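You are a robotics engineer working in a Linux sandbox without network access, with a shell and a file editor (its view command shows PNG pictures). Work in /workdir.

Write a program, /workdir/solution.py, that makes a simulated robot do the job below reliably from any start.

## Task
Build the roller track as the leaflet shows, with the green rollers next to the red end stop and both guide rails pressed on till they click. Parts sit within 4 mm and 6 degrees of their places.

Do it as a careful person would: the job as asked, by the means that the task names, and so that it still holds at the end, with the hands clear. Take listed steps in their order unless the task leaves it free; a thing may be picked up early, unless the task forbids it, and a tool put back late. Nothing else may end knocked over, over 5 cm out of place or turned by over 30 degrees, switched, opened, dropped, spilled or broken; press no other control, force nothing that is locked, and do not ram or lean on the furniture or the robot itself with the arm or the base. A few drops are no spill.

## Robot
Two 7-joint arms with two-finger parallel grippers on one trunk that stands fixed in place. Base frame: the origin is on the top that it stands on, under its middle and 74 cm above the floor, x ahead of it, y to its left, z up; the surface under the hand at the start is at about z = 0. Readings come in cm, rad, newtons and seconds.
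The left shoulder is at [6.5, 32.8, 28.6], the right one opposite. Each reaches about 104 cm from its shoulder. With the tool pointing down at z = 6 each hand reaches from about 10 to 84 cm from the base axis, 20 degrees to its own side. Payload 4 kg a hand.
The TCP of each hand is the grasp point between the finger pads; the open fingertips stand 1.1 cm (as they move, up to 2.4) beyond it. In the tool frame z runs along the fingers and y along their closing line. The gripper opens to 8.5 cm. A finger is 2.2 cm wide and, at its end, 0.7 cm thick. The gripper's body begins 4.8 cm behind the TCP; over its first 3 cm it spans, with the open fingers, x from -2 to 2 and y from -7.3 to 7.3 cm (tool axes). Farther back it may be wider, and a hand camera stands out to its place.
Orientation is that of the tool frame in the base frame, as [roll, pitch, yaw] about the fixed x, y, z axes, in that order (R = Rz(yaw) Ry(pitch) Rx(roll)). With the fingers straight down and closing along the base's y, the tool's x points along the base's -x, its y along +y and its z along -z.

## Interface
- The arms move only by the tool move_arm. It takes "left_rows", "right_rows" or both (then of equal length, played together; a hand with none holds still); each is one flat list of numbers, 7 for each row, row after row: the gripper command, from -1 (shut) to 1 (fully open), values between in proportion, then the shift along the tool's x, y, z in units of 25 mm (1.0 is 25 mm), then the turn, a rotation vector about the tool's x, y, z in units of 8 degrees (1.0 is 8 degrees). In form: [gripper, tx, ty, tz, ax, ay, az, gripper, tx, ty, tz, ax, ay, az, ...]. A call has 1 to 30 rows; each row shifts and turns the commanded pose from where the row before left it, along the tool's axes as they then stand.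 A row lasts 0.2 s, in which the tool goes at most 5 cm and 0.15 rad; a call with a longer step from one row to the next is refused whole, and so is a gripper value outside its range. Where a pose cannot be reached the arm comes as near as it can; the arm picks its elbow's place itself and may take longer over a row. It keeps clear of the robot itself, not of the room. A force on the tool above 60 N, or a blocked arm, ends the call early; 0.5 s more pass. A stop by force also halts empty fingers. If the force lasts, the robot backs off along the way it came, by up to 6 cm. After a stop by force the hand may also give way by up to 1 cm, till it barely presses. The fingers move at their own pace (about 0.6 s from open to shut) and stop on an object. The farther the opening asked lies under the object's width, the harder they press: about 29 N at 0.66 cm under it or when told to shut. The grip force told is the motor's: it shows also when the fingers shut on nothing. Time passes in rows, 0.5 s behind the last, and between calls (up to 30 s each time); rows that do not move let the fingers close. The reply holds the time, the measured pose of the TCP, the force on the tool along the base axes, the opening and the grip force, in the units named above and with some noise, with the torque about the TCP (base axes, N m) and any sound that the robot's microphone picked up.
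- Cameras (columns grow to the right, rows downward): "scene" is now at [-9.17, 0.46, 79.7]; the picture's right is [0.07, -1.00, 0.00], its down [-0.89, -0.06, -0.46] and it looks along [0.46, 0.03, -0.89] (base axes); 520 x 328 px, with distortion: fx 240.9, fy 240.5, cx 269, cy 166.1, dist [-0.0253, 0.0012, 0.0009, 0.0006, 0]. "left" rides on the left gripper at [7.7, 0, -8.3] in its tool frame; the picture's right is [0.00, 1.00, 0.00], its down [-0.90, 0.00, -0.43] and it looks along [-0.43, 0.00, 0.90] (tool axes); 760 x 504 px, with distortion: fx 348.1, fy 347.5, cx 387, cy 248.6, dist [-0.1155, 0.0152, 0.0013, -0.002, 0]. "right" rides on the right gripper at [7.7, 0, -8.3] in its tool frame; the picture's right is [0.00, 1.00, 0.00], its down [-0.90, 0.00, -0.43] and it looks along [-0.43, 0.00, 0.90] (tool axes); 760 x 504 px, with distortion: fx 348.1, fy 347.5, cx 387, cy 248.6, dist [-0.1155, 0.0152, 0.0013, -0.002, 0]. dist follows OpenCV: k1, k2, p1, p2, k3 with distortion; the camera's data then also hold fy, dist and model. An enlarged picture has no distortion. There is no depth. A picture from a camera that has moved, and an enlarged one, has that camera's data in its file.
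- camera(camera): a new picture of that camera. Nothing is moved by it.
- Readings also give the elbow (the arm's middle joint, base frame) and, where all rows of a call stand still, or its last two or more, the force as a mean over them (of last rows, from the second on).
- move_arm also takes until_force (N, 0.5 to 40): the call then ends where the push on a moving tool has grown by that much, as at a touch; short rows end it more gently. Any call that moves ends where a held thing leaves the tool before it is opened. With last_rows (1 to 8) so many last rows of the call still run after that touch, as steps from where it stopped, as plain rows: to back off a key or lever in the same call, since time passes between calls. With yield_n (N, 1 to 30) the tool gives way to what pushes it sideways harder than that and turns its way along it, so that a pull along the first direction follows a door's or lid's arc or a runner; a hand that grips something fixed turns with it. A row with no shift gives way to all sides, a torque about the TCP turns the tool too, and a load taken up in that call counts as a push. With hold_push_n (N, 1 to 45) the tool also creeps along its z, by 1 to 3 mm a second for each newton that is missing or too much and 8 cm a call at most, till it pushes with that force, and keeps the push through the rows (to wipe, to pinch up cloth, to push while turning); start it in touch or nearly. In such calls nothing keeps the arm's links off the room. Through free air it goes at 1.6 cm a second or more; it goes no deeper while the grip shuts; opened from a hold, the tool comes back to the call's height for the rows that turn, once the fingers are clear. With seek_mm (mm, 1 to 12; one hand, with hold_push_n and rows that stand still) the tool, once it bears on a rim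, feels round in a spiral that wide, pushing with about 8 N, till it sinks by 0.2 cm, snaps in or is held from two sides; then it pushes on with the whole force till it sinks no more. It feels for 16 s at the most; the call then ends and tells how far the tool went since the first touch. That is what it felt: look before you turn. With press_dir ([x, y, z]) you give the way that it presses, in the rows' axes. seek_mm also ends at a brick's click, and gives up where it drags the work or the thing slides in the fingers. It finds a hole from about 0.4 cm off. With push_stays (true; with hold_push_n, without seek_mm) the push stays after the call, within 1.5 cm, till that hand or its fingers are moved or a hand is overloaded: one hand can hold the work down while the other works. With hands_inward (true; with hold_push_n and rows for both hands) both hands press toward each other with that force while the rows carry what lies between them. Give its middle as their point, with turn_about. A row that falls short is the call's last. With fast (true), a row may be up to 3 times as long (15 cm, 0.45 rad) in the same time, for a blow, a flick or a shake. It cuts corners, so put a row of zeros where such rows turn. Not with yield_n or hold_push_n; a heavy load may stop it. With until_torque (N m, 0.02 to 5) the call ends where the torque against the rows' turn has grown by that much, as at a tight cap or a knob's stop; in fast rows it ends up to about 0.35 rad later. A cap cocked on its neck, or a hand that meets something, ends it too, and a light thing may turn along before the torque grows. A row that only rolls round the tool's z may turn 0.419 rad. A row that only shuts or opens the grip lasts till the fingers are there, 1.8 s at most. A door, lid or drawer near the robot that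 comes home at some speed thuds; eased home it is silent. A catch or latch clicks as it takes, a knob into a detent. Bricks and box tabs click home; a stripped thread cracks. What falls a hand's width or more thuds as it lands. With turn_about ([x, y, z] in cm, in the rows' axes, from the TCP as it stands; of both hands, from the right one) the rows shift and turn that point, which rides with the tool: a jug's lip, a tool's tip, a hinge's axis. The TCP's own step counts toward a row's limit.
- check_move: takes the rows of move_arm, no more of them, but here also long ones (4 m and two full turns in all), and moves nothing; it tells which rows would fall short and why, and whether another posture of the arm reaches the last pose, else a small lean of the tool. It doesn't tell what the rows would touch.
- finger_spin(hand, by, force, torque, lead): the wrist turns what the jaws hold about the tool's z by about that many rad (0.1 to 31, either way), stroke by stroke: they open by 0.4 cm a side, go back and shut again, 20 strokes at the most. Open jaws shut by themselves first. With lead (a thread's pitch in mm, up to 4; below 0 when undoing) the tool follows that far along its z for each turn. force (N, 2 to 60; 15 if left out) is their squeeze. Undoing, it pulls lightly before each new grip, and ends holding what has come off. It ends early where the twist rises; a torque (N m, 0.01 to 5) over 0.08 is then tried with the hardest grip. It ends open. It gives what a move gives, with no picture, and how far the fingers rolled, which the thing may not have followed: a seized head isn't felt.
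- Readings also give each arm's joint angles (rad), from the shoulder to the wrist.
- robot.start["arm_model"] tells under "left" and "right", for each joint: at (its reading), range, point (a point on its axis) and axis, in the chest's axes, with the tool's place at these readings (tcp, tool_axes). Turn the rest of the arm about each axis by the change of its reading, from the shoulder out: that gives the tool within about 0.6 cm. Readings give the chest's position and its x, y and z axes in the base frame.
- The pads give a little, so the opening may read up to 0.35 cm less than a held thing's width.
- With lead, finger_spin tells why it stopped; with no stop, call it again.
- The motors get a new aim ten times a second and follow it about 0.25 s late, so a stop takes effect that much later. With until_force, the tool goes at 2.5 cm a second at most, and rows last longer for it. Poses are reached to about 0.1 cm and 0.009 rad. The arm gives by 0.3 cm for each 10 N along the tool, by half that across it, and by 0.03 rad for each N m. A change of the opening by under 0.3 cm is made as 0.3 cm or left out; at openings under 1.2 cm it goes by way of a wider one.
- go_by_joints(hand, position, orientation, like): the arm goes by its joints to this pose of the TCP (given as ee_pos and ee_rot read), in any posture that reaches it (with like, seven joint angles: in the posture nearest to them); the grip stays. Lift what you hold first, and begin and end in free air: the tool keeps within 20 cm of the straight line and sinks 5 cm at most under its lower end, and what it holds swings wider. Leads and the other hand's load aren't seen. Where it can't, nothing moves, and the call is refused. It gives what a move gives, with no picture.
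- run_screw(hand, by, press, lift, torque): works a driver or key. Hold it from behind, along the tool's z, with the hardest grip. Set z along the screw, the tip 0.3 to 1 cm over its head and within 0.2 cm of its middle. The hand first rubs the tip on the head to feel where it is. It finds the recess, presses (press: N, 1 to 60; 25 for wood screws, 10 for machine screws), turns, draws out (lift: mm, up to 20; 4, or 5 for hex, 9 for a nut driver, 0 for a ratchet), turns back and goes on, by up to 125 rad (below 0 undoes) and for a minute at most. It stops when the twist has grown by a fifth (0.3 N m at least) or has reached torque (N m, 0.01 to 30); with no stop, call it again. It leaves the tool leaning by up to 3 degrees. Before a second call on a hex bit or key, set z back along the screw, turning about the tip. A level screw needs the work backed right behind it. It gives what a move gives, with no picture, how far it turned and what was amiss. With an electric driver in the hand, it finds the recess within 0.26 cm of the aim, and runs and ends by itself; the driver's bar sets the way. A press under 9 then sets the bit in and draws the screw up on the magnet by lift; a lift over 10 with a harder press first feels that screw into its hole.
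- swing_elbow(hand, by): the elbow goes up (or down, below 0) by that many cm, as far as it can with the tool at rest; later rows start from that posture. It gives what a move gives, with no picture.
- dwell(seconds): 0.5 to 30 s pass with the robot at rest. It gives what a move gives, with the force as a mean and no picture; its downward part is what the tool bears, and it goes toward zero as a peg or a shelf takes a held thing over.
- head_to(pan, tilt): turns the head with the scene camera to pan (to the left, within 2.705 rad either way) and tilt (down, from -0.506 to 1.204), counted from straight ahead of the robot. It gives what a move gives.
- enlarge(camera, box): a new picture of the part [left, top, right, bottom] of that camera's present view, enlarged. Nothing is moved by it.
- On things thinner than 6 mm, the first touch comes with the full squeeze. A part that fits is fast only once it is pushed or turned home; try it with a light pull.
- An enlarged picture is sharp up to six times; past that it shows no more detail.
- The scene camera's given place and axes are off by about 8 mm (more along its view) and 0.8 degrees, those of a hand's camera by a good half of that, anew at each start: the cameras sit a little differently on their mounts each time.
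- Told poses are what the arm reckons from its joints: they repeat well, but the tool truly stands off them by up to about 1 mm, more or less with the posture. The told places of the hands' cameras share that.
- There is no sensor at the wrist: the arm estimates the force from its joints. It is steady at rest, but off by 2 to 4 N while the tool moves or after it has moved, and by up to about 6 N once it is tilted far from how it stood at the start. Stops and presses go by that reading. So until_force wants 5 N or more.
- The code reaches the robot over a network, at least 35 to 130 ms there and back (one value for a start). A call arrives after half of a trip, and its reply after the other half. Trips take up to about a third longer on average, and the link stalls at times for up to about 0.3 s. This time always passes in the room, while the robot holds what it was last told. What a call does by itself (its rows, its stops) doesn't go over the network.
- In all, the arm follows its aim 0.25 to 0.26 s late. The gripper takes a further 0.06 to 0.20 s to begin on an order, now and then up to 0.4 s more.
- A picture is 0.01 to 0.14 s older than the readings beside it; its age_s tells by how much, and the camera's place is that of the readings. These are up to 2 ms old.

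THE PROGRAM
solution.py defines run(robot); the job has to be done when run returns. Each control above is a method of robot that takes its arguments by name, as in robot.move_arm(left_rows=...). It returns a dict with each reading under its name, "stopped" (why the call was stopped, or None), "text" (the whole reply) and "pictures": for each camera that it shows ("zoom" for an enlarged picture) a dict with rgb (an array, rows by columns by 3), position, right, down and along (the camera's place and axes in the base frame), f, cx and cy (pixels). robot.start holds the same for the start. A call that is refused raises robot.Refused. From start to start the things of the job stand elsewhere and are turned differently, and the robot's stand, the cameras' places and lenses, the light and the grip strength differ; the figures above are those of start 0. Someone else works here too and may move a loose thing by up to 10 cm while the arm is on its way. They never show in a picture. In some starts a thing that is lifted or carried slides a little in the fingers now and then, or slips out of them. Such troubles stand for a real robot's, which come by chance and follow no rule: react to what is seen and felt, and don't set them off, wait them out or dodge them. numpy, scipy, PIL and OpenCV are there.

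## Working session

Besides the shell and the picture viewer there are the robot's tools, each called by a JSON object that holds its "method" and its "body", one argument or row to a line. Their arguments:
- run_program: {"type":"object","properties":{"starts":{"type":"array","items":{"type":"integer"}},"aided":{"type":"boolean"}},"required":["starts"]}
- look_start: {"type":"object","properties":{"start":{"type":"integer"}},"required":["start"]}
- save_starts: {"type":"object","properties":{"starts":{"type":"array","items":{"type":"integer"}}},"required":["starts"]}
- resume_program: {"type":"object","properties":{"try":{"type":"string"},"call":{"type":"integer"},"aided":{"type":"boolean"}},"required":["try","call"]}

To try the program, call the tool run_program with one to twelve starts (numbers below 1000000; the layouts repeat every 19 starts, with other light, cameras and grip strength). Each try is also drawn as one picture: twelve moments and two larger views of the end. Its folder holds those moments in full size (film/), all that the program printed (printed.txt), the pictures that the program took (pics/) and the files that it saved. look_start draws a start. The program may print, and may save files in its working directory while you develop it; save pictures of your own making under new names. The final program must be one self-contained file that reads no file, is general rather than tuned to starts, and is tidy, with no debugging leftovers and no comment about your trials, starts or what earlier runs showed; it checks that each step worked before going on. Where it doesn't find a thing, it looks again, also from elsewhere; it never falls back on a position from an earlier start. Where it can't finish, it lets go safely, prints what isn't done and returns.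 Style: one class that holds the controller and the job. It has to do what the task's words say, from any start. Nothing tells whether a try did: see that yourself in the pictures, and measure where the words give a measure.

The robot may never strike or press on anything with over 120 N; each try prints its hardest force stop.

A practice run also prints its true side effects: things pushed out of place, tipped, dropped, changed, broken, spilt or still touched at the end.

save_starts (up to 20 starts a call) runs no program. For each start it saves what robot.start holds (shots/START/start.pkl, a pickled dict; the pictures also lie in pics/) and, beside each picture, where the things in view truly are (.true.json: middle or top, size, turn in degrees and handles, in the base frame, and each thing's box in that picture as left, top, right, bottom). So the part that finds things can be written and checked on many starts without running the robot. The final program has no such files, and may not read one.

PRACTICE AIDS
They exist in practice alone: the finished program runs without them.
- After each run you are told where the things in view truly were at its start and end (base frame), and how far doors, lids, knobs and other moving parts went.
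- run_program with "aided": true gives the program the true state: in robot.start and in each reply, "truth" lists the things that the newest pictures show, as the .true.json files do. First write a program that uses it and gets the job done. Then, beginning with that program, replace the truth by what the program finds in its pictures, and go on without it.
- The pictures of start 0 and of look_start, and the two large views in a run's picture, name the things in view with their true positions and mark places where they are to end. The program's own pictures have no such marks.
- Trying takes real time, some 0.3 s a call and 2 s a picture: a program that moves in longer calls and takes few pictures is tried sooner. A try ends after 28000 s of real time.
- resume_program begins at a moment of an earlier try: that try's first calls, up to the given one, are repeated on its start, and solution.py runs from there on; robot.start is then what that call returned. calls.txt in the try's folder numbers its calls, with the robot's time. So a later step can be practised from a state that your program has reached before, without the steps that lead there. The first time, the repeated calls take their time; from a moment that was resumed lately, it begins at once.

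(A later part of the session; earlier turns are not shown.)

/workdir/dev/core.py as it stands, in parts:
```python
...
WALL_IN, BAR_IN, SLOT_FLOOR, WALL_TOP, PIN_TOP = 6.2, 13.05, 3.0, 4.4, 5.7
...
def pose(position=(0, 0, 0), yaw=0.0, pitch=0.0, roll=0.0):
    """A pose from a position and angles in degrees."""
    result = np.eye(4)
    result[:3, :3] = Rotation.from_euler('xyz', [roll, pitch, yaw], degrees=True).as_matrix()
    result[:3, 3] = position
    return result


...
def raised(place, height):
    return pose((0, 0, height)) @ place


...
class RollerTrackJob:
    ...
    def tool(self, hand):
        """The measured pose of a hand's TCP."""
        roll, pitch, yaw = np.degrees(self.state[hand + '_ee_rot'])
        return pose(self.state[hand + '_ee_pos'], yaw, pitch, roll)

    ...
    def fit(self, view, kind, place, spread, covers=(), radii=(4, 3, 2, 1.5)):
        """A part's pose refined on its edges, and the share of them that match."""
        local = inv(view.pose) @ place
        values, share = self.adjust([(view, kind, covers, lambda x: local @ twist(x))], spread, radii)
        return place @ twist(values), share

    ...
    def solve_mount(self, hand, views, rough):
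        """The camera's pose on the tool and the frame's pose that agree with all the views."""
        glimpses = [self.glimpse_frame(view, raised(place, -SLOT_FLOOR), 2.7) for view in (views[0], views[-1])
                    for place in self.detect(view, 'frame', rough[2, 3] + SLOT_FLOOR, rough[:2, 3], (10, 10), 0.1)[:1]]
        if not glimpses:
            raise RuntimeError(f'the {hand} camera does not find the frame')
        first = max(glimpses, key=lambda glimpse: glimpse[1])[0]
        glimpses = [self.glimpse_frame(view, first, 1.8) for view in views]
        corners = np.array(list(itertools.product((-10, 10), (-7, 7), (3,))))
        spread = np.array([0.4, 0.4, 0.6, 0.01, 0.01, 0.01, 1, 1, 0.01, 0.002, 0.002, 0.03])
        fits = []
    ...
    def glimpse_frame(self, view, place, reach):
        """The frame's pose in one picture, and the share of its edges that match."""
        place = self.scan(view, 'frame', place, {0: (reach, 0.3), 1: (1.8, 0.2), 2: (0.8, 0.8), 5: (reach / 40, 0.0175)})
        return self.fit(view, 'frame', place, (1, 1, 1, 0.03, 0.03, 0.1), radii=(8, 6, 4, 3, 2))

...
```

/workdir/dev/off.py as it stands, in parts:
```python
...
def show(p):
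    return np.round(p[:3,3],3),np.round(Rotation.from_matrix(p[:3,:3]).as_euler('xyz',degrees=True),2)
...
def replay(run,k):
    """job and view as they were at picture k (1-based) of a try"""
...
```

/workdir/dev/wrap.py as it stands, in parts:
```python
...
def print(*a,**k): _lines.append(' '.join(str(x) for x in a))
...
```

{"method": "run_program", "body": {
  "starts": [9],
  "aided": true
}}

```text
start 9: the program ran to its end; ended at 6 s after 16 calls; force stops 0; side effects: none; picture: runs/015_start9/film.png
truly, at the start (base frame, cm): steel roller middle [32.5, 35.0, 2.6], turned 0.0 degrees; steel roller middle [44.5, 35.0, 2.6], turned 0.0 degrees; steel roller middle [32.5, -29.5, 2.6], turned 0.0 degrees; steel roller middle [44.5, -29.5, 2.6], turned 0.0 degrees; green brake roller middle [38.5, 35.0, 2.6], turned 0.0 degrees; green brake roller middle [38.5, -29.5, 2.6], turned 0.0 degrees; end stop middle [26.5, 35.0, 3.7], turned 0.0 degrees; guide rail middle [33.5, -14.5, 2.3], turned 0.0 degrees; guide rail middle [33.5, -18.9, 2.3], turned 0.0 degrees; bundle of card pads middle [60.6, 57.0, 1.4], turned -87.0 degrees; brown work board middle [32.5, 5.0, 0.9], turned -90.0 degrees; leaflet middle [59.9, 8.0, 13.3], turned -90.0 degrees; track frame middle [32.5, 15.0, 4.1], turned 0.0 degrees
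truly, at the end (base frame, cm): steel roller middle [32.5, 35.0, 2.6], turned 0.0 degrees; steel roller middle [44.5, 35.0, 2.6], turned 0.0 degrees; steel roller middle [32.5, -29.5, 2.6], turned 0.0 degrees; steel roller middle [44.5, -29.5, 2.6], turned 0.0 degrees; green brake roller middle [38.5, 35.0, 2.6], turned 0.0 degrees; green brake roller middle [38.5, -29.5, 2.6], turned 0.0 degrees; end stop middle [26.5, 35.0, 3.7], turned 0.0 degrees; guide rail middle [33.5, -14.5, 2.3], turned 0.0 degrees; guide rail middle [33.5, -18.9, 2.3], turned 0.0 degrees; bundle of card pads middle [60.6, 57.0, 1.4], turned -87.0 degrees; brown work board middle [32.5, 5.0, 0.9], turned -90.0 degrees; leaflet middle [59.9, 8.0, 13.3], turned -90.0 degrees; track frame middle [32.5, 15.0, 4.1], turned 0.0 degrees
start [7.61, 0.11, -8.21, -25.38, 0.1, 89.91]
move [45.51, 43.88, 27.54] [-3.141, 0.002, 3.14] []
  cam None [37.87 44.01 35.73] ['stopped', 'text', 'taken', 'truth', 'pictures']
  cam None [37.87 44.01 35.73] ['stopped', 'text', 'taken', 'truth', 'pictures']
  cam None [37.87 44.01 35.73] ['stopped', 'text', 'taken', 'truth', 'pictures']
move [45.5, 43.97, 20.05] [-3.141, 0.0, -3.141] []
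  cam None [37.84 44.04 28.22] ['stopped', 'text', 'taken', 'truth', 'pictures']
  cam None [37.84 44.03 28.23] ['stopped', 'text', 'taken', 'truth', 'pictures']
  cam None [37.84 44.02 28.24] ['stopped', 'text', 'taken', 'truth', 'pictures']
move [38.11, 44.94, 20.0] [-3.14, 0.005, 2.721] []
  cam None [31.1  48.22 28.19] ['stopped', 'text', 'taken', 'truth', 'pictures']
  cam None [31.11 48.21 28.19] ['stopped', 'text', 'taken', 'truth', 'pictures']
  cam None [31.12 48.21 28.19] ['stopped', 'text', 'taken', 'truth', 'pictures']
move [40.23, 52.19, 20.07] [-3.14, 0.001, 3.142] []
  cam None [32.54 52.28 28.18] ['stopped', 'text', 'taken', 'truth', 'pictures']
  cam None [32.54 52.27 28.19] ['stopped', 'text', 'taken', 'truth', 'pictures']
  cam None [32.54 52.26 28.19] ['stopped', 'text', 'taken', 'truth', 'pictures']
```

```bash
cd /workdir/dev; python3 - <<'E'
s=open('core.py').read()
s=s.replace("raised(place, -SLOT_FLOOR), 2.7) for view","raised(place, -SLOT_FLOOR), 4.5) for view")
s=s.replace("5: (reach / 40, 0.0175)","5: (reach / 60, 0.0175)")
open('core.py','w').write(s)
E
cat > t14.py <<'E'
from off import *
import sys,glob,pickle
for run in sys.argv[1:]:
    for k in (1,6):
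      for mode in ('cam','read'):
        J,_=replay(run,k); J.mount=dict(J.told_mount)
        views=[]
        for i in range(k,k+5):
            Ji,v=replay(run,i)
            if mode=='read': v.tool=Ji.tool(v.camera)
            v.pose=v.tool@J.told_mount[v.camera]; views.append(v)
        hand=views[0].camera
        m,f=J.solve_mount(hand,views,pose((*views[0].tool[:2,3],1.2)))
        d=[]
        for v in views:
            v.pose=v.tool@m
            p,sh=J.fit(v,'frame',f,(0.3,0.3,0.3,0.001,0.001,0.01),radii=(4,3,2,1.5)); d.append((p@inv(f)@pose(f[:3,3]))[:3,3]-f[:3,3])
        print(run,hand,mode,np.round(np.std(d,0),3),show(f)[0])
E
OMP_NUM_THREADS=1 python3 t14.py 014_start9 014_start8 014_start10 014_start6
```

```text
014_start9 left cam [0.006 0.005 0.015] [32.535 15.098  1.2  ]
014_start9 left read [0.017 0.009 0.003] [32.5   14.991  1.2  ]
014_start9 right cam [0.012 0.004 0.021] [32.55  14.934  1.2  ]
014_start9 right read [0.014 0.012 0.015] [32.512 14.997  1.2  ]
014_start8 left cam [0.021 0.004 0.022] [32.483 10.081  1.2  ]
014_start8 left read [0.03  0.005 0.01 ] [32.485 10.013  1.2  ]
014_start8 right cam [0.022 0.005 0.012] [32.518 10.012  1.2  ]
014_start8 right read [0.017 0.015 0.013] [32.426 10.008  1.2  ]
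014_start10 left cam [0.015 0.006 0.009] [32.538 15.005  1.2  ]
014_start10 left read [0.012 0.007 0.007] [32.474 14.967  1.2  ]
014_start10 right cam [0.015 0.007 0.018] [32.525 14.878  1.2  ]
014_start10 right read [0.013 0.027 0.005] [32.56  14.904  1.2  ]
014_start6 left cam [0.014 0.005 0.016] [32.552 15.036  1.2  ]
014_start6 left read [0.012 0.011 0.005] [32.454 15.022  1.2  ]
014_start6 right cam [0.015 0.006 0.017] [32.537 14.969  1.2  ]
014_start6 right read [0.008 0.017 0.025] [32.546 14.995  1.2  ]
```

```bash
cd /workdir; cat -n dev/core.py | sed -n 1,480p
```

```text
     1	"""Builds the roller track: steel rollers, green rollers, end stop, guide rails.
     2	
     3	Lengths are in cm. A pose is a 4 x 4 matrix. A part's own axes are x along its
     4	length, y across it and z along its holes, with the origin in its middle; the
     5	frame's origin is under its middle, with x toward the end stop.
     6	"""
     7	import itertools
     8	import re
     9	from functools import partial
    10	from types import SimpleNamespace
    11	
    12	import cv2
    13	import numpy as np
    14	from numpy.linalg import inv, norm
    15	from scipy.optimize import least_squares
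    16	from scipy.spatial.transform import Rotation
    17	
    18	HANDS = ('left', 'right')
    19	SIDE = {'left': 1, 'right': -1}
    20	SHOULDER = np.array([6.3, 33.0, 28.6])
    21	UPPER_ARM, FOREARM, HAND_LENGTH = 42.1, 31.4, 31.0
    22	FULL_OPENING = 8.52
    23	BOARD_THICKNESS = 1.2
    24	TRANSIT = 15.0                  # an empty hand travels with its TCP at least this high
    25	TOUCH = 7.0                     # N
    26	
    27	HALF = {'steel': (6.02, 1.4, 1.4), 'green': (6.02, 1.4, 1.4), 'stop': (5.5, 0.9, 2.5),
    28	        'rail': (15.3, 0.7, 1.1), 'frame': (15.5, 7.6, 2.2)}
    29	NAME = {'steel': 'steel roller', 'green': 'green roller', 'stop': 'end stop', 'rail': 'guide rail'}
    30	ROLLERS = ('steel', 'green')
    31	HOLE_AT = {'stop': 3.5, 'rail': 13.8}
    32	HOLE_RADIUS = 0.37
    33	AXLE_END, AXLE_RADIUS, TIP_RADIUS, CAP_RADIUS, CHAMFER = 7.41, 0.395, 0.3, 1.15, 0.28
    34	WALL_IN, BAR_IN, SLOT_FLOOR, WALL_TOP, PIN_TOP = 6.2, 13.05, 3.0, 4.4, 5.7
    35	SLOTS = 4.36 * (np.arange(6) - 2.5)
    36	RAIL_AT, STOP_AT = 6.9, 14.3
    37	AXLE_HEIGHT = 3.37
    38	
    39	# Per kind: the TCP's places along the part, its height over the part's middle and the tool's leans
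    40	# in degrees, each with the first choice first.
    41	ROLLER_GRIP = ((0, -1.5, 1.5, -3, 3), 1.5, (0, 15, -15, 28))
    42	GRIP = {'steel': ROLLER_GRIP, 'green': ROLLER_GRIP, 'stop': ((0, -1.5, 1.5), 2.7, (22, 30, 10, 0, -15)),
    43	        'rail': ((-5.8, -4.6, -7), 2.0, (0, 12, 24))}
    44	
    45	
    46	def pose(position=(0, 0, 0), yaw=0.0, pitch=0.0, roll=0.0):
    47	    """A pose from a position and angles in degrees."""
    48	    result = np.eye(4)
    49	    result[:3, :3] = Rotation.from_euler('xyz', [roll, pitch, yaw], degrees=True).as_matrix()
    50	    result[:3, 3] = position
    51	    return result
    52	
    53	
    54	def twist(values):
    55	    """A pose from a shift and a rotation vector."""
    56	    result = np.eye(4)
    57	    result[:3, :3] = Rotation.from_rotvec(values[3:6]).as_matrix()
    58	    result[:3, 3] = values[:3]
    59	    return result
    60	
    61	
    62	DOWN = pose(pitch=180)
    63	ABOUT_FACE = pose(yaw=180)
    64	EITHER_WAY = (np.eye(4), ABOUT_FACE)
    65	
    66	# The leaflet's steps: the kind of part and its seat in the frame's axes.
    67	STEPS = ([('steel', pose((x, 0, AXLE_HEIGHT), 90)) for x in SLOTS[:4]]
    68	         + [('green', pose((x, 0, AXLE_HEIGHT), 90)) for x in SLOTS[4:]]
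    69	         + [('stop', pose((STOP_AT, 0, SLOT_FLOOR + HALF['stop'][2]), 90))]
    70	         + [('rail', pose((0, y, WALL_TOP + HALF['rail'][2]))) for y in (RAIL_AT, -RAIL_AT)])
    71	# How far above its seat a part first meets the frame or a pin.
    72	ENTRY = {'steel': 2.6, 'green': 2.6, 'stop': PIN_TOP - SLOT_FLOOR, 'rail': PIN_TOP - WALL_TOP}
    73	
    74	
    75	def raised(place, height):
    76	    return pose((0, 0, height)) @ place
    77	
    78	
    79	def carry(place, points):
    80	    return points @ place[:3, :3].T + place[:3, 3]
    81	
    82	
    83	def turn_between(a, b):
    84	    """The rotation vector from a to b, in a's axes."""
    85	    return Rotation.from_matrix(a[:3, :3].T @ b[:3, :3]).as_rotvec()
    86	
    87	
    88	def heading(place):
    89	    """The yaw in degrees, told by the y axis, so that it holds for a leaning tool too."""
    90	    return np.degrees(np.arctan2(-place[0, 1], place[1, 1]))
    91	
    92	
    93	def wrap(angle, period=360):
    94	    return (angle + period / 2) % period - period / 2
    95	
    96	
    97	def posture(hand, tool):
    98	    """The joint angles, in degrees, that reach a pose of the tool with the elbow straight up."""
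    99	    wrist = tool[:3, 3] - HAND_LENGTH * tool[:3, 2] - SHOULDER * [1, SIDE[hand], 1]
   100	    bend = np.arccos(np.clip((wrist @ wrist - UPPER_ARM ** 2 - FOREARM ** 2) / (2 * UPPER_ARM * FOREARM), -1, 1))
   101	    stoop = (np.arctan2(norm(wrist[:2]), wrist[2])
   102	             - np.arctan2(FOREARM * np.sin(bend), UPPER_ARM + FOREARM * np.cos(bend)))
   103	    bearing, stoop, bend = np.degrees([np.arctan2(wrist[1], wrist[0]), stoop, bend])
   104	    from_forearm = inv(pose(yaw=bearing, pitch=stoop + bend)) @ tool @ ABOUT_FACE
   105	    spin, nod, roll = Rotation.from_matrix(from_forearm[:3, :3]).as_euler('ZYZ', degrees=True)
   106	    return np.array([-SIDE[hand] * bearing, stoop, 0, bend, SIDE[hand] * spin, nod, SIDE[hand] * roll])
   107	
   108	
   109	def strain(hand, tool):
   110	    """How awkward a pose of the tool is for an arm; over 100 where it is out of reach."""
   111	    _, _, _, bend, spin, nod, roll = np.abs(posture(hand, tool))
   112	    within_reach = 35 < bend < 142 and spin < 130 and 12 < nod < 112 and roll < 165
   113	    camera_outward = max(tool[0, 0], 0) * ramp(tool[0, 3], 25, 45)
   114	    return (100 * (not within_reach) + (roll / 100) ** 2 + 4 * ramp(bend, 130, 142) + 4 * ramp(-nod, -35, -12)
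   115	            + 30 * camera_outward)
   116	
   117	
   118	def ramp(values, low, high):
   119	    return np.clip((values - low) / (high - low), 0, 1)
   120	
   121	
   122	def line(a, b, count):
   123	    """Edge samples, as rows of point and direction, along a straight edge."""
   124	    a, b = np.array(a, float), np.array(b, float)
   125	    share = (np.arange(count) + 0.8) / (count + 0.6)
   126	    return np.hstack([a + share[:, None] * (b - a), np.tile((b - a) / norm(b - a), (count, 1))])
   127	
   128	
   129	def circle(centre, radius, count, axis=2):
   130	    """Edge samples round a circle that is square to one of the axes."""
   131	    angle = np.arange(count) * 2 * np.pi / count
   132	    u, v = np.eye(3)[(axis + 1) % 3], np.eye(3)[(axis + 2) % 3]
   133	    cos, sin = np.cos(angle)[:, None], np.sin(angle)[:, None]
   134	    return np.hstack([centre + radius * (cos * u + sin * v), cos * v - sin * u])
   135	
   136	
   137	def flanks(a, b, radius, eye, count):
   138	    """Edge samples along the two outlines of a cylinder, as seen from eye."""
   139	    a, b = np.array(a, float), np.array(b, float)
   140	    axis = (b - a) / norm(b - a)
   141	    toward = eye - a - axis * ((eye - a) @ axis)
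   142	    sine = min(radius / norm(toward), 0.99)
   143	    toward /= norm(toward)
   144	    across = np.cross(axis, toward) * np.sqrt(1 - sine ** 2)
   145	    shifts = (radius * (sine * toward + across), radius * (sine * toward - across))
   146	    return np.vstack([line(a + shift, b + shift, count) for shift in shifts])
   147	
   148	
   149	def solids(kind):
   150	    """Boxes (low and high corner) that stand for a part where it hides something."""
   151	    if kind != 'frame':
   152	        return np.array([[np.negative(HALF[kind]), HALF[kind]]])
   153	    length, width = HALF['frame'][:2]
   154	    boxes = [[(BAR_IN, -WALL_IN, 0), (length, WALL_IN, SLOT_FLOOR)],
   155	             [(-length, WALL_IN, 0), (length, width, SLOT_FLOOR)]]
   156	    for a, b in zip(np.r_[-length, SLOTS + 0.65], np.r_[SLOTS - 0.65, length]):
   157	        boxes.append([(a, WALL_IN, SLOT_FLOOR), (b, width, WALL_TOP)])
   158	    boxes = np.array(boxes)
   159	    return np.sort(np.vstack([boxes, boxes * [-1, -1, 1]]), axis=1)
   160	
   161	
   162	def hidden(eye, points, boxes):
   163	    """Which of the points lie behind one of the boxes."""
   164	    rays = points - eye
   165	    length = norm(rays, axis=1, keepdims=True)
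   166	    rays = rays / length + 1e-9
   167	    reach = (boxes[None] - eye) / rays[:, None, None]
   168	    enter, leave = reach.min(2).max(2), reach.max(2).min(2)
   169	    return (np.minimum(leave, length) - np.maximum(enter, 0) > 0.06).any(1)
   170	
   171	
   172	def frame_edges(eye):
   173	    length, width = HALF['frame'][:2]
   174	    edges = []
   175	    for s in (-1, 1):
   176	        edges += [line((-12.5, s * WALL_IN, 0), (12.5, s * WALL_IN, 0), 16),
   177	                  line((-12, s * width, 0), (12, s * width, 0), 16)]
   178	        for a, b in zip(np.r_[-length, SLOTS + 0.6], np.r_[SLOTS - 0.6, length]):
   179	            edges += [line((a, s * y, WALL_TOP), (b, s * y, WALL_TOP), 5) for y in (WALL_IN, width)]
   180	        for x in (-length, length):
   181	            edges.append(line((x, s * WALL_IN, WALL_TOP), (x, s * width, WALL_TOP), 4))
   182	        for x, sign in itertools.product(SLOTS, (-1, 1)):
   183	            rim = x + sign * (0.45 if sign * (eye[0] - x) > 0 else 0.6)
   184	            top = WALL_TOP - (0.2 if sign * (eye[0] - x) > 0 else 0.02)
   185	            edges.append(line((rim, s * WALL_IN, top), (rim, s * width, top), 2))
   186	        for x, z in itertools.product((BAR_IN, length), (0, SLOT_FLOOR)):
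   187	            edges.append(line((s * x, -WALL_IN, z), (s * x, WALL_IN, z), 12))
   188	        for x, y, foot in ((HOLE_AT['rail'], RAIL_AT, WALL_TOP), (-HOLE_AT['rail'], RAIL_AT, WALL_TOP),
   189	                           (STOP_AT, HOLE_AT['stop'], SLOT_FLOOR)):
   190	            edges += [flanks((x, s * y, foot + 0.3), (x, s * y, PIN_TOP - 0.3), 0.28, eye, 4),
   191	                      circle((x, s * y, PIN_TOP - 0.05), 0.2, 8)]
   192	    edges = np.vstack(edges)
   193	    return edges[~hidden(eye, edges[:, :3], solids('frame'))]
   194	
   195	
   196	def roller_edges(eye):
   197	    length, radius = HALF['steel'][:2]
   198	    edges = [flanks((0.8 - length, 0, 0), (length - 0.8, 0, 0), radius, eye, 22)]
   199	    for s in (-1, 1):
   200	        cap = (length, CAP_RADIUS) if s * eye[0] > length - 3 else (length - CHAMFER, radius - 0.02)
   201	        tip_side = -1 if s * eye[0] > AXLE_END else 1
   202	        for x, size, count, side in ((*cap, 32, 1), (AXLE_END, TIP_RADIUS, 14, tip_side)):
   203	            rim = circle((s * x, 0, 0), size, count, axis=0)
   204	            edges.append(rim[side * rim[:, 1:3] @ eye[1:] > 0.3 * size * norm(eye[1:])])
   205	        edges.append(flanks((s * (length + 0.1), 0, 0), (s * (AXLE_END - 0.1), 0, 0), AXLE_RADIUS, eye, 5))
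   206	    edges = np.vstack(edges)
   207	    body = np.array([[(-length, -1.25, -1.25), (length, 1.25, 1.25)]])
   208	    return edges[~((np.abs(edges[:, 0]) > length + 0.01) & hidden(eye, edges[:, :3], body))]
   209	
   210	
   211	def block_edges(kind, eye):
   212	    x, y, z = HALF[kind]
   213	    edges = []
   214	    for a, b in itertools.product((-1, 1), repeat=2):
   215	        edges += [line((-x, a * y, b * z), (x, a * y, b * z), int(20 + 4 * x)),
   216	                  line((a * x, -y, b * z), (a * x, y, b * z), 8),
   217	                  line((a * x, b * y, -z), (a * x, b * y, z), 5)]
   218	    edges = np.vstack(edges)
   219	    edges = [edges[~hidden(eye, edges[:, :3], np.array([[(-x, -y, -z), (x, y, z)]]))]]
   220	    if abs(eye[2]) > z + 2:
   221	        edges += [circle((s * HOLE_AT[kind], 0, np.sign(eye[2]) * z), HOLE_RADIUS, 16) for s in (-1, 1)]
   222	    return np.vstack(edges)
   223	
   224	
   225	def edges_of(kind, eye):
   226	    """The edges that a part shows to an eye, in the part's axes."""
   227	    if kind == 'frame':
   228	        return frame_edges(eye)
   229	    return roller_edges(eye) if kind in ROLLERS else block_edges(kind, eye)
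   230	
   231	
   232	def fingertip(opening):
   233	    """How far the fingertips stand beyond the TCP."""
   234	    return np.sqrt(5.7 ** 2 - (opening / 2 - 0.49) ** 2) - 3.24
   235	
   236	
   237	def gripper_hulls(opening):
   238	    """Convex point sets, in the tool's axes, that cover the gripper."""
   239	    y, tip = opening / 2, fingertip(opening)
   240	    knuckle = tip - 4.35
   241	    outlines = ((1.2, [(y - 0.05, tip + 0.1), (y + 0.9, tip + 0.1), (y + 1.9, knuckle + 1.8),
   242	                       (y + 1.9, knuckle), (y - 0.05, knuckle)]),
   243	                (2.0, [(y + 0.15, knuckle + 0.6), (y + 3.3, knuckle + 0.4), (y + 5.5, -6.0),
   244	                       (0.6 + y / 4, -6.0)]),
   245	                (2.0, [(0, -5.5), (4, -5.5), (4, -7.0), (0, -7.0)]))
   246	    return [np.array([(sx * x, sy * b, c) for sx in (-1, 1) for b, c in outline])
   247	            for x, outline in outlines for sy in (-1, 1)]
   248	
   249	
   250	def project(view, points):
   251	    """Pixels of points that are given in the camera's axes."""
   252	    depth = np.maximum(points[..., 2], 1e-3)
   253	    x, y = points[..., 0] / depth, points[..., 1] / depth
   254	    square = np.minimum(x * x + y * y, 4.0)
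   255	    k1, k2, p1, p2, k3 = view.dist
   256	    gain = 1 + square * (k1 + square * (k2 + square * k3))
   257	    bent = np.stack([x * gain + 2 * p1 * x * y + p2 * (square + 2 * x * x),
   258	                     y * gain + 2 * p2 * x * y + p1 * (square + 2 * y * y)], -1)
   259	    return np.clip(bent * view.focal + view.centre, -1e4, 1e4)
   260	
   261	
   262	def sample(image, pixels):
   263	    """An image's values at a grid of pixels; zero outside of it."""
   264	    pixels = pixels.astype(np.float32)
   265	    return cv2.remap(image, pixels[..., 0], pixels[..., 1], cv2.INTER_LINEAR)
   266	
   267	
   268	def colour_maps(image):
   269	    """How much each pixel looks like each kind of part, judged against the board's brown."""
   270	    logs = np.log(image + 8)
   271	    a, b = logs[..., 0] - logs[..., 1], logs[..., 2] - logs[..., 1]
   272	    brown = (a > 0.14) & (a < 0.45) & (b > -0.55) & (b < -0.14) & (logs[..., 1] > 4)
   273	    a, b = a - np.median(np.r_[a[brown], 0.26]), b - np.median(np.r_[b[brown], -0.29])
   274	    cool = 0.76 * b - 0.65 * a
   275	    green = ramp(-a - b, 0.4, 0.65) * ramp(-a, 0.25, 0.45)
   276	    blue = ramp(cool, 0.38, 0.52) * ramp(b, 0.15, 0.3)
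   277	    maps = {'stop': ramp(a, 0.42, 0.62), 'green': green, 'frame': blue,
   278	            'rail': ramp(-b, 0.25, 0.45) * ramp(-np.abs(a), -0.45, -0.3),
   279	            'steel': ramp(cool, 0.08, 0.2) * (1 - green) * (1 - blue * ramp(-logs[..., 1], -5, -4.6))}
   280	    return {kind: values.astype(np.float32) for kind, values in maps.items()}
   281	
   282	
   283	def edge_field(image):
   284	    """Per pixel, twice the angle of the colour gradient, as a vector that is long at an edge."""
   285	    gx = cv2.Sobel(image, cv2.CV_32F, 1, 0) / 8
   286	    gy = cv2.Sobel(image, cv2.CV_32F, 0, 1) / 8
   287	    field = np.dstack([(gx * gx - gy * gy).sum(2), 2 * (gx * gy).sum(2)])
   288	    field = cv2.GaussianBlur(field, (0, 0), 0.8)
   289	    return cv2.GaussianBlur(field / (norm(field, axis=2, keepdims=True) + 25), (0, 0), 1.2)
   290	
   291	
   292	def find_edges(image, pixels, normals, radius):
   293	    """Per pixel, the shift along its normal to the likeliest edge, and that edge's strength."""
   294	    steps = np.arange(-radius - 1.5, radius + 1.51, 0.5)
   295	    across = pixels[:, None] + steps[None, :, None] * normals[:, None]
   296	    along = (normals[:, ::-1] * [1, -1])[:, None]
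   297	    profile = sum(sample(image, across + shift * along) for shift in (-1.5, 0, 1.5)) / 3
   298	    slope = norm(profile[:, 2:] - profile[:, :-2], axis=2)
   299	    inner = slope[:, 1:-1]
   300	    peak = (inner >= slope[:, :-2]) & (inner > slope[:, 2:])
   301	    merit = peak * np.sqrt(inner) * np.exp(-0.5 * (steps[2:-2] / (0.8 * radius)) ** 2)
   302	    best, row = merit.argmax(1), np.arange(len(pixels))
   303	    before, top, after = (slope[row, best + k] for k in range(3))
   304	    fine = 0.25 * np.clip((before - after) / np.minimum(before - 2 * top + after, -1e-6), -1, 1)
   305	    return steps[best + 2] + fine, top * peak.any(1)
   306	
   307	
   308	class RollerTrackJob:
   309	    """The controller of the two arms and their cameras, and the job that it does."""
   310	
   311	    def __init__(self, robot):
   312	        self.robot = robot
   313	        self.state = robot.start
   314	        self.heard = []
   315	        self.aim = {hand: self.tool(hand) for hand in HANDS}
   316	        self.opening = {hand: FULL_OPENING for hand in HANDS}
   317	        self.told_mount = {hand: inv(self.tool(hand)) @ self.camera_pose(robot.start['pictures'][hand])
   318	                           for hand in HANDS}
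   319	        self.mount = dict(self.told_mount)
   320	        self.frame = {}         # the frame's pose, as each hand measures it
   321	        self.loose = []         # (kind, pose) of the parts last seen lying about
   322	        self.fitted = {}        # step number -> (kind, pose in the frame's axes)
   323	        self.clicked = set()    # the steps whose rail has clicked
   324	        self.held = None        # hand, kind, pose in the tool's axes and origin of the part in the fingers
   325	        self.parked = set()
   326	
   327	    # ------------------------------------------------------------------ motion
   328	
   329	    def call(self, control, **arguments):
   330	        self.state = getattr(self.robot, control)(**arguments)
   331	        self.heard += re.findall(r'heard: (.*)', self.state['text'])
   332	
   333	    def tool(self, hand):
   334	        """The measured pose of a hand's TCP."""
   335	        roll, pitch, yaw = np.degrees(self.state[hand + '_ee_rot'])
   336	        return pose(self.state[hand + '_ee_pos'], yaw, pitch, roll)
   337	
   338	    def move(self, hand, target, step=4.0, rest=0, **options):
   339	        """Moves straight to target and rests there for some rows; gives why it was stopped, or None."""
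   340	        start = self.aim[hand]
   341	        shift, turn = start[:3, :3].T @ (target[:3, 3] - start[:3, 3]), turn_between(start, target)
   342	        count = int(max(1, np.ceil(norm(shift) / step), np.ceil(norm(turn) / 0.13)))
   343	        grip = 2 * self.opening[hand] / FULL_OPENING - 1
   344	        rows = [[grip, *Rotation.from_rotvec(-turn * row / count).apply(shift) / count / 2.5,
   345	                 *turn / count / np.radians(8)] for row in range(count)] + [[grip] + [0] * 6] * rest
   346	        for first in range(0, len(rows), 30):
   347	            self.call('move_arm', **{hand + '_rows': np.ravel(rows[first:first + 30]).tolist()}, **options)
   348	            if 'out of reach' in self.state['text']:
   349	                self.aim[hand] = self.tool(hand)
   350	                return 'out of reach'
   351	            if self.state['stopped']:
   352	                self.aim[hand] = self.tool(hand)
   353	                if norm(turn) < 1e-6:
   354	                    self.aim[hand][:3, :3] = start[:3, :3]
   355	                return self.state['stopped']
   356	        self.aim[hand] = target
   357	        return None
   358	
   359	    def go(self, hand, target, **options):
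   360	        """A move that has to arrive."""
   361	        stopped = self.move(hand, target, **options)
   362	        if stopped:
   363	            raise RuntimeError(f'the {hand} hand was stopped: {stopped}')
   364	
   365	    def set_opening(self, hand, opening):
   366	        self.opening[hand] = opening
   367	        self.move(hand, self.aim[hand])
   368	
   369	    def settle(self, hand, target, point=(0, 0, 0)):
   370	        """Goes to target and corrects what the arm misses by, at a point of the tool."""
   371	        point = np.array(point, float)
   372	        self.go(hand, target)
   373	        for _ in range(4):
   374	            tool = self.tool(hand)
   375	            turn = turn_between(tool, target)
   376	            miss = carry(target, point) - carry(tool, point)
   377	            if norm(turn) > 0.011 or abs(turn[2]) > 0.0055 or norm(miss) > 0.3:
   378	                self.aim[hand] = tool
   379	                self.go(hand, target)
   380	            elif norm(miss[:2]) > 0.06:
   381	                self.go(hand, pose(miss) @ self.aim[hand])
   382	            else:
   383	                return
   384	        if norm(self.tool(hand)[:3, 3] - target[:3, 3]) > 0.5:
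   385	            raise RuntimeError(f'the {hand} hand does not reach its pose')
   386	
   387	    def lift(self, hand, height):
   388	        """Straight up till the TCP is at least this high."""
   389	        if self.aim[hand][2, 3] < height - 0.1:
   390	            self.go(hand, raised(self.aim[hand], height - self.aim[hand][2, 3]))
   391	
   392	    def lower(self, hand, depth, step=0.4):
   393	        """Straight down, ending at a touch; gives whether it touched."""
   394	        return bool(self.move(hand, raised(self.aim[hand], -depth), step=step, until_force=TOUCH))
   395	
   396	    def swing_to(self, hand, target):
   397	        """Goes to target by the joints, and ends with the elbow up."""
   398	        yaw, pitch, roll = Rotation.from_matrix(target[:3, :3]).as_euler('ZYX')
   399	        self.call('go_by_joints', hand=hand, position=target[:3, 3].tolist(), orientation=[roll, pitch, yaw],
   400	                  like=np.radians(posture(hand, target)).tolist())
   401	        self.aim[hand] = self.tool(hand) if self.state['stopped'] else target
   402	        if self.state['stopped']:
   403	            raise RuntimeError(f'the {hand} hand was stopped: {self.state["stopped"]}')
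   404	
   405	    def travel(self, hand, target):
   406	        """Goes through free air in short stages, the wrist turning the way that is open to it."""
   407	        start = self.aim[hand]
   408	        change = posture(hand, target) - posture(hand, start)
   409	        swing = -SIDE[hand] * (change[0] + change[6])
   410	        swing += wrap(heading(target) - heading(start) - swing)
   411	        shift = target[:3, 3] - start[:3, 3]
   412	        level = pose(yaw=-heading(start)) @ start
   413	        lean = turn_between(level, pose(yaw=-heading(target)) @ target)
   414	        count = int(max(1, np.ceil(norm(shift) / 16), np.ceil(abs(swing) / 100)))
   415	        for share in np.arange(1, count + 1) / count:
   416	            stage = pose(yaw=heading(start) + share * swing) @ level @ twist(np.r_[0, 0, 0, share * lean])
   417	            stage[:3, 3] = start[:3, 3] + share * shift
   418	            self.swing_to(hand, stage)
   419	
   420	    def raise_elbows(self):
   421	        """Brings both arms, from whatever posture, to the one with the elbow up."""
   422	        for hand in HANDS:
   423	            self.lift(hand, 28)
   424	            self.call('swing_elbow', hand=hand, by=25)
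   425	            bearing = -SIDE[hand] * posture(hand, self.aim[hand])[0]
   426	            self.swing_to(hand, pose(self.aim[hand][:3, 3], bearing + 60 * SIDE[hand]) @ DOWN)
   427	
   428	    def park(self, hand):
   429	        if hand not in self.parked:
   430	            self.lift(hand, TRANSIT + 3)
   431	            self.travel(hand, pose((40, 44 * SIDE[hand], 26), 90 * SIDE[hand]) @ DOWN)
   432	            self.parked.add(hand)
   433	
   434	    def visit(self, hand, target):
   435	        """Takes an empty hand over everything to target, with the other hand out of the way."""
   436	        self.park(HANDS[1 - HANDS.index(hand)])
   437	        self.parked.discard(hand)
   438	        self.lift(hand, TRANSIT)
   439	        self.travel(hand, raised(target, max(TRANSIT - target[2, 3], 0)))
   440	        if target[2, 3] < TRANSIT and self.move(hand, target, step=1.0, until_force=TOUCH + 3):
   441	            raise RuntimeError(f'something is in the way of the {hand} hand')
   442	
   443	    # ------------------------------------------------------------------ vision
   444	
   445	    @staticmethod
   446	    def camera_pose(picture):
   447	        result = pose(picture['position'])
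   448	        axes = np.array([picture['right'], picture['down'], picture['along']], float).T
   449	        result[:3, :3] = Rotation.from_matrix(axes).as_matrix()
   450	        return result
   451	
   452	    def make_view(self, picture, camera):
   453	        image = cv2.GaussianBlur(picture['rgb'].astype(np.float32), (0, 0), 0.7)
   454	        view = SimpleNamespace(
   455	            camera=camera, image=image, colour=colour_maps(image), field=edge_field(image),
   456	            pose=self.camera_pose(picture), dist=np.array(picture.get('dist', np.zeros(5))),
   457	            focal=np.array([picture['f'], picture.get('fy', picture['f'])]),
   458	            centre=np.array([picture['cx'], picture['cy']]) - 0.5,
   459	            clear=np.zeros(image.shape[:2], np.float32))
   460	        view.clear[4:-4, 4:-4] = 1
   461	        if camera in HANDS:
   462	            view.tool = view.pose @ inv(self.told_mount[camera])
   463	            view.pose = view.tool @ self.mount[camera]
   464	            for hull in gripper_hulls(self.state[camera + '_opening']):
   465	                corners = project(view, carry(inv(self.mount[camera]), hull))
   466	                cv2.fillConvexPoly(view.clear, cv2.convexHull(np.round(corners).astype(np.int32)), 0)
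   467	        return view
   468	
   469	    def look(self, camera):
   470	        return self.make_view(self.robot.camera(camera=camera)['pictures'][camera], camera)
   471	
   472	    @staticmethod
   473	    def detect(view, kind, height, around=(38, 0), span=(34, 66), least=0.36):
   474	        """Rough poses of the parts of a kind that lie with their middle at a height, best first."""
   475	        cell = 0.3
   476	        xs, ys = (np.arange(mid - reach, mid + reach, cell) for mid, reach in zip(around, span))
   477	        plane = np.stack(np.broadcast_arrays(xs[:, None], ys[None], height), -1)
   478	        pixels = project(view, carry(inv(view.pose), plane))
   479	        plan = sample((view.colour[kind] - 0.5) * view.clear, pixels)
   480	        length, width = HALF[kind][:2]
```

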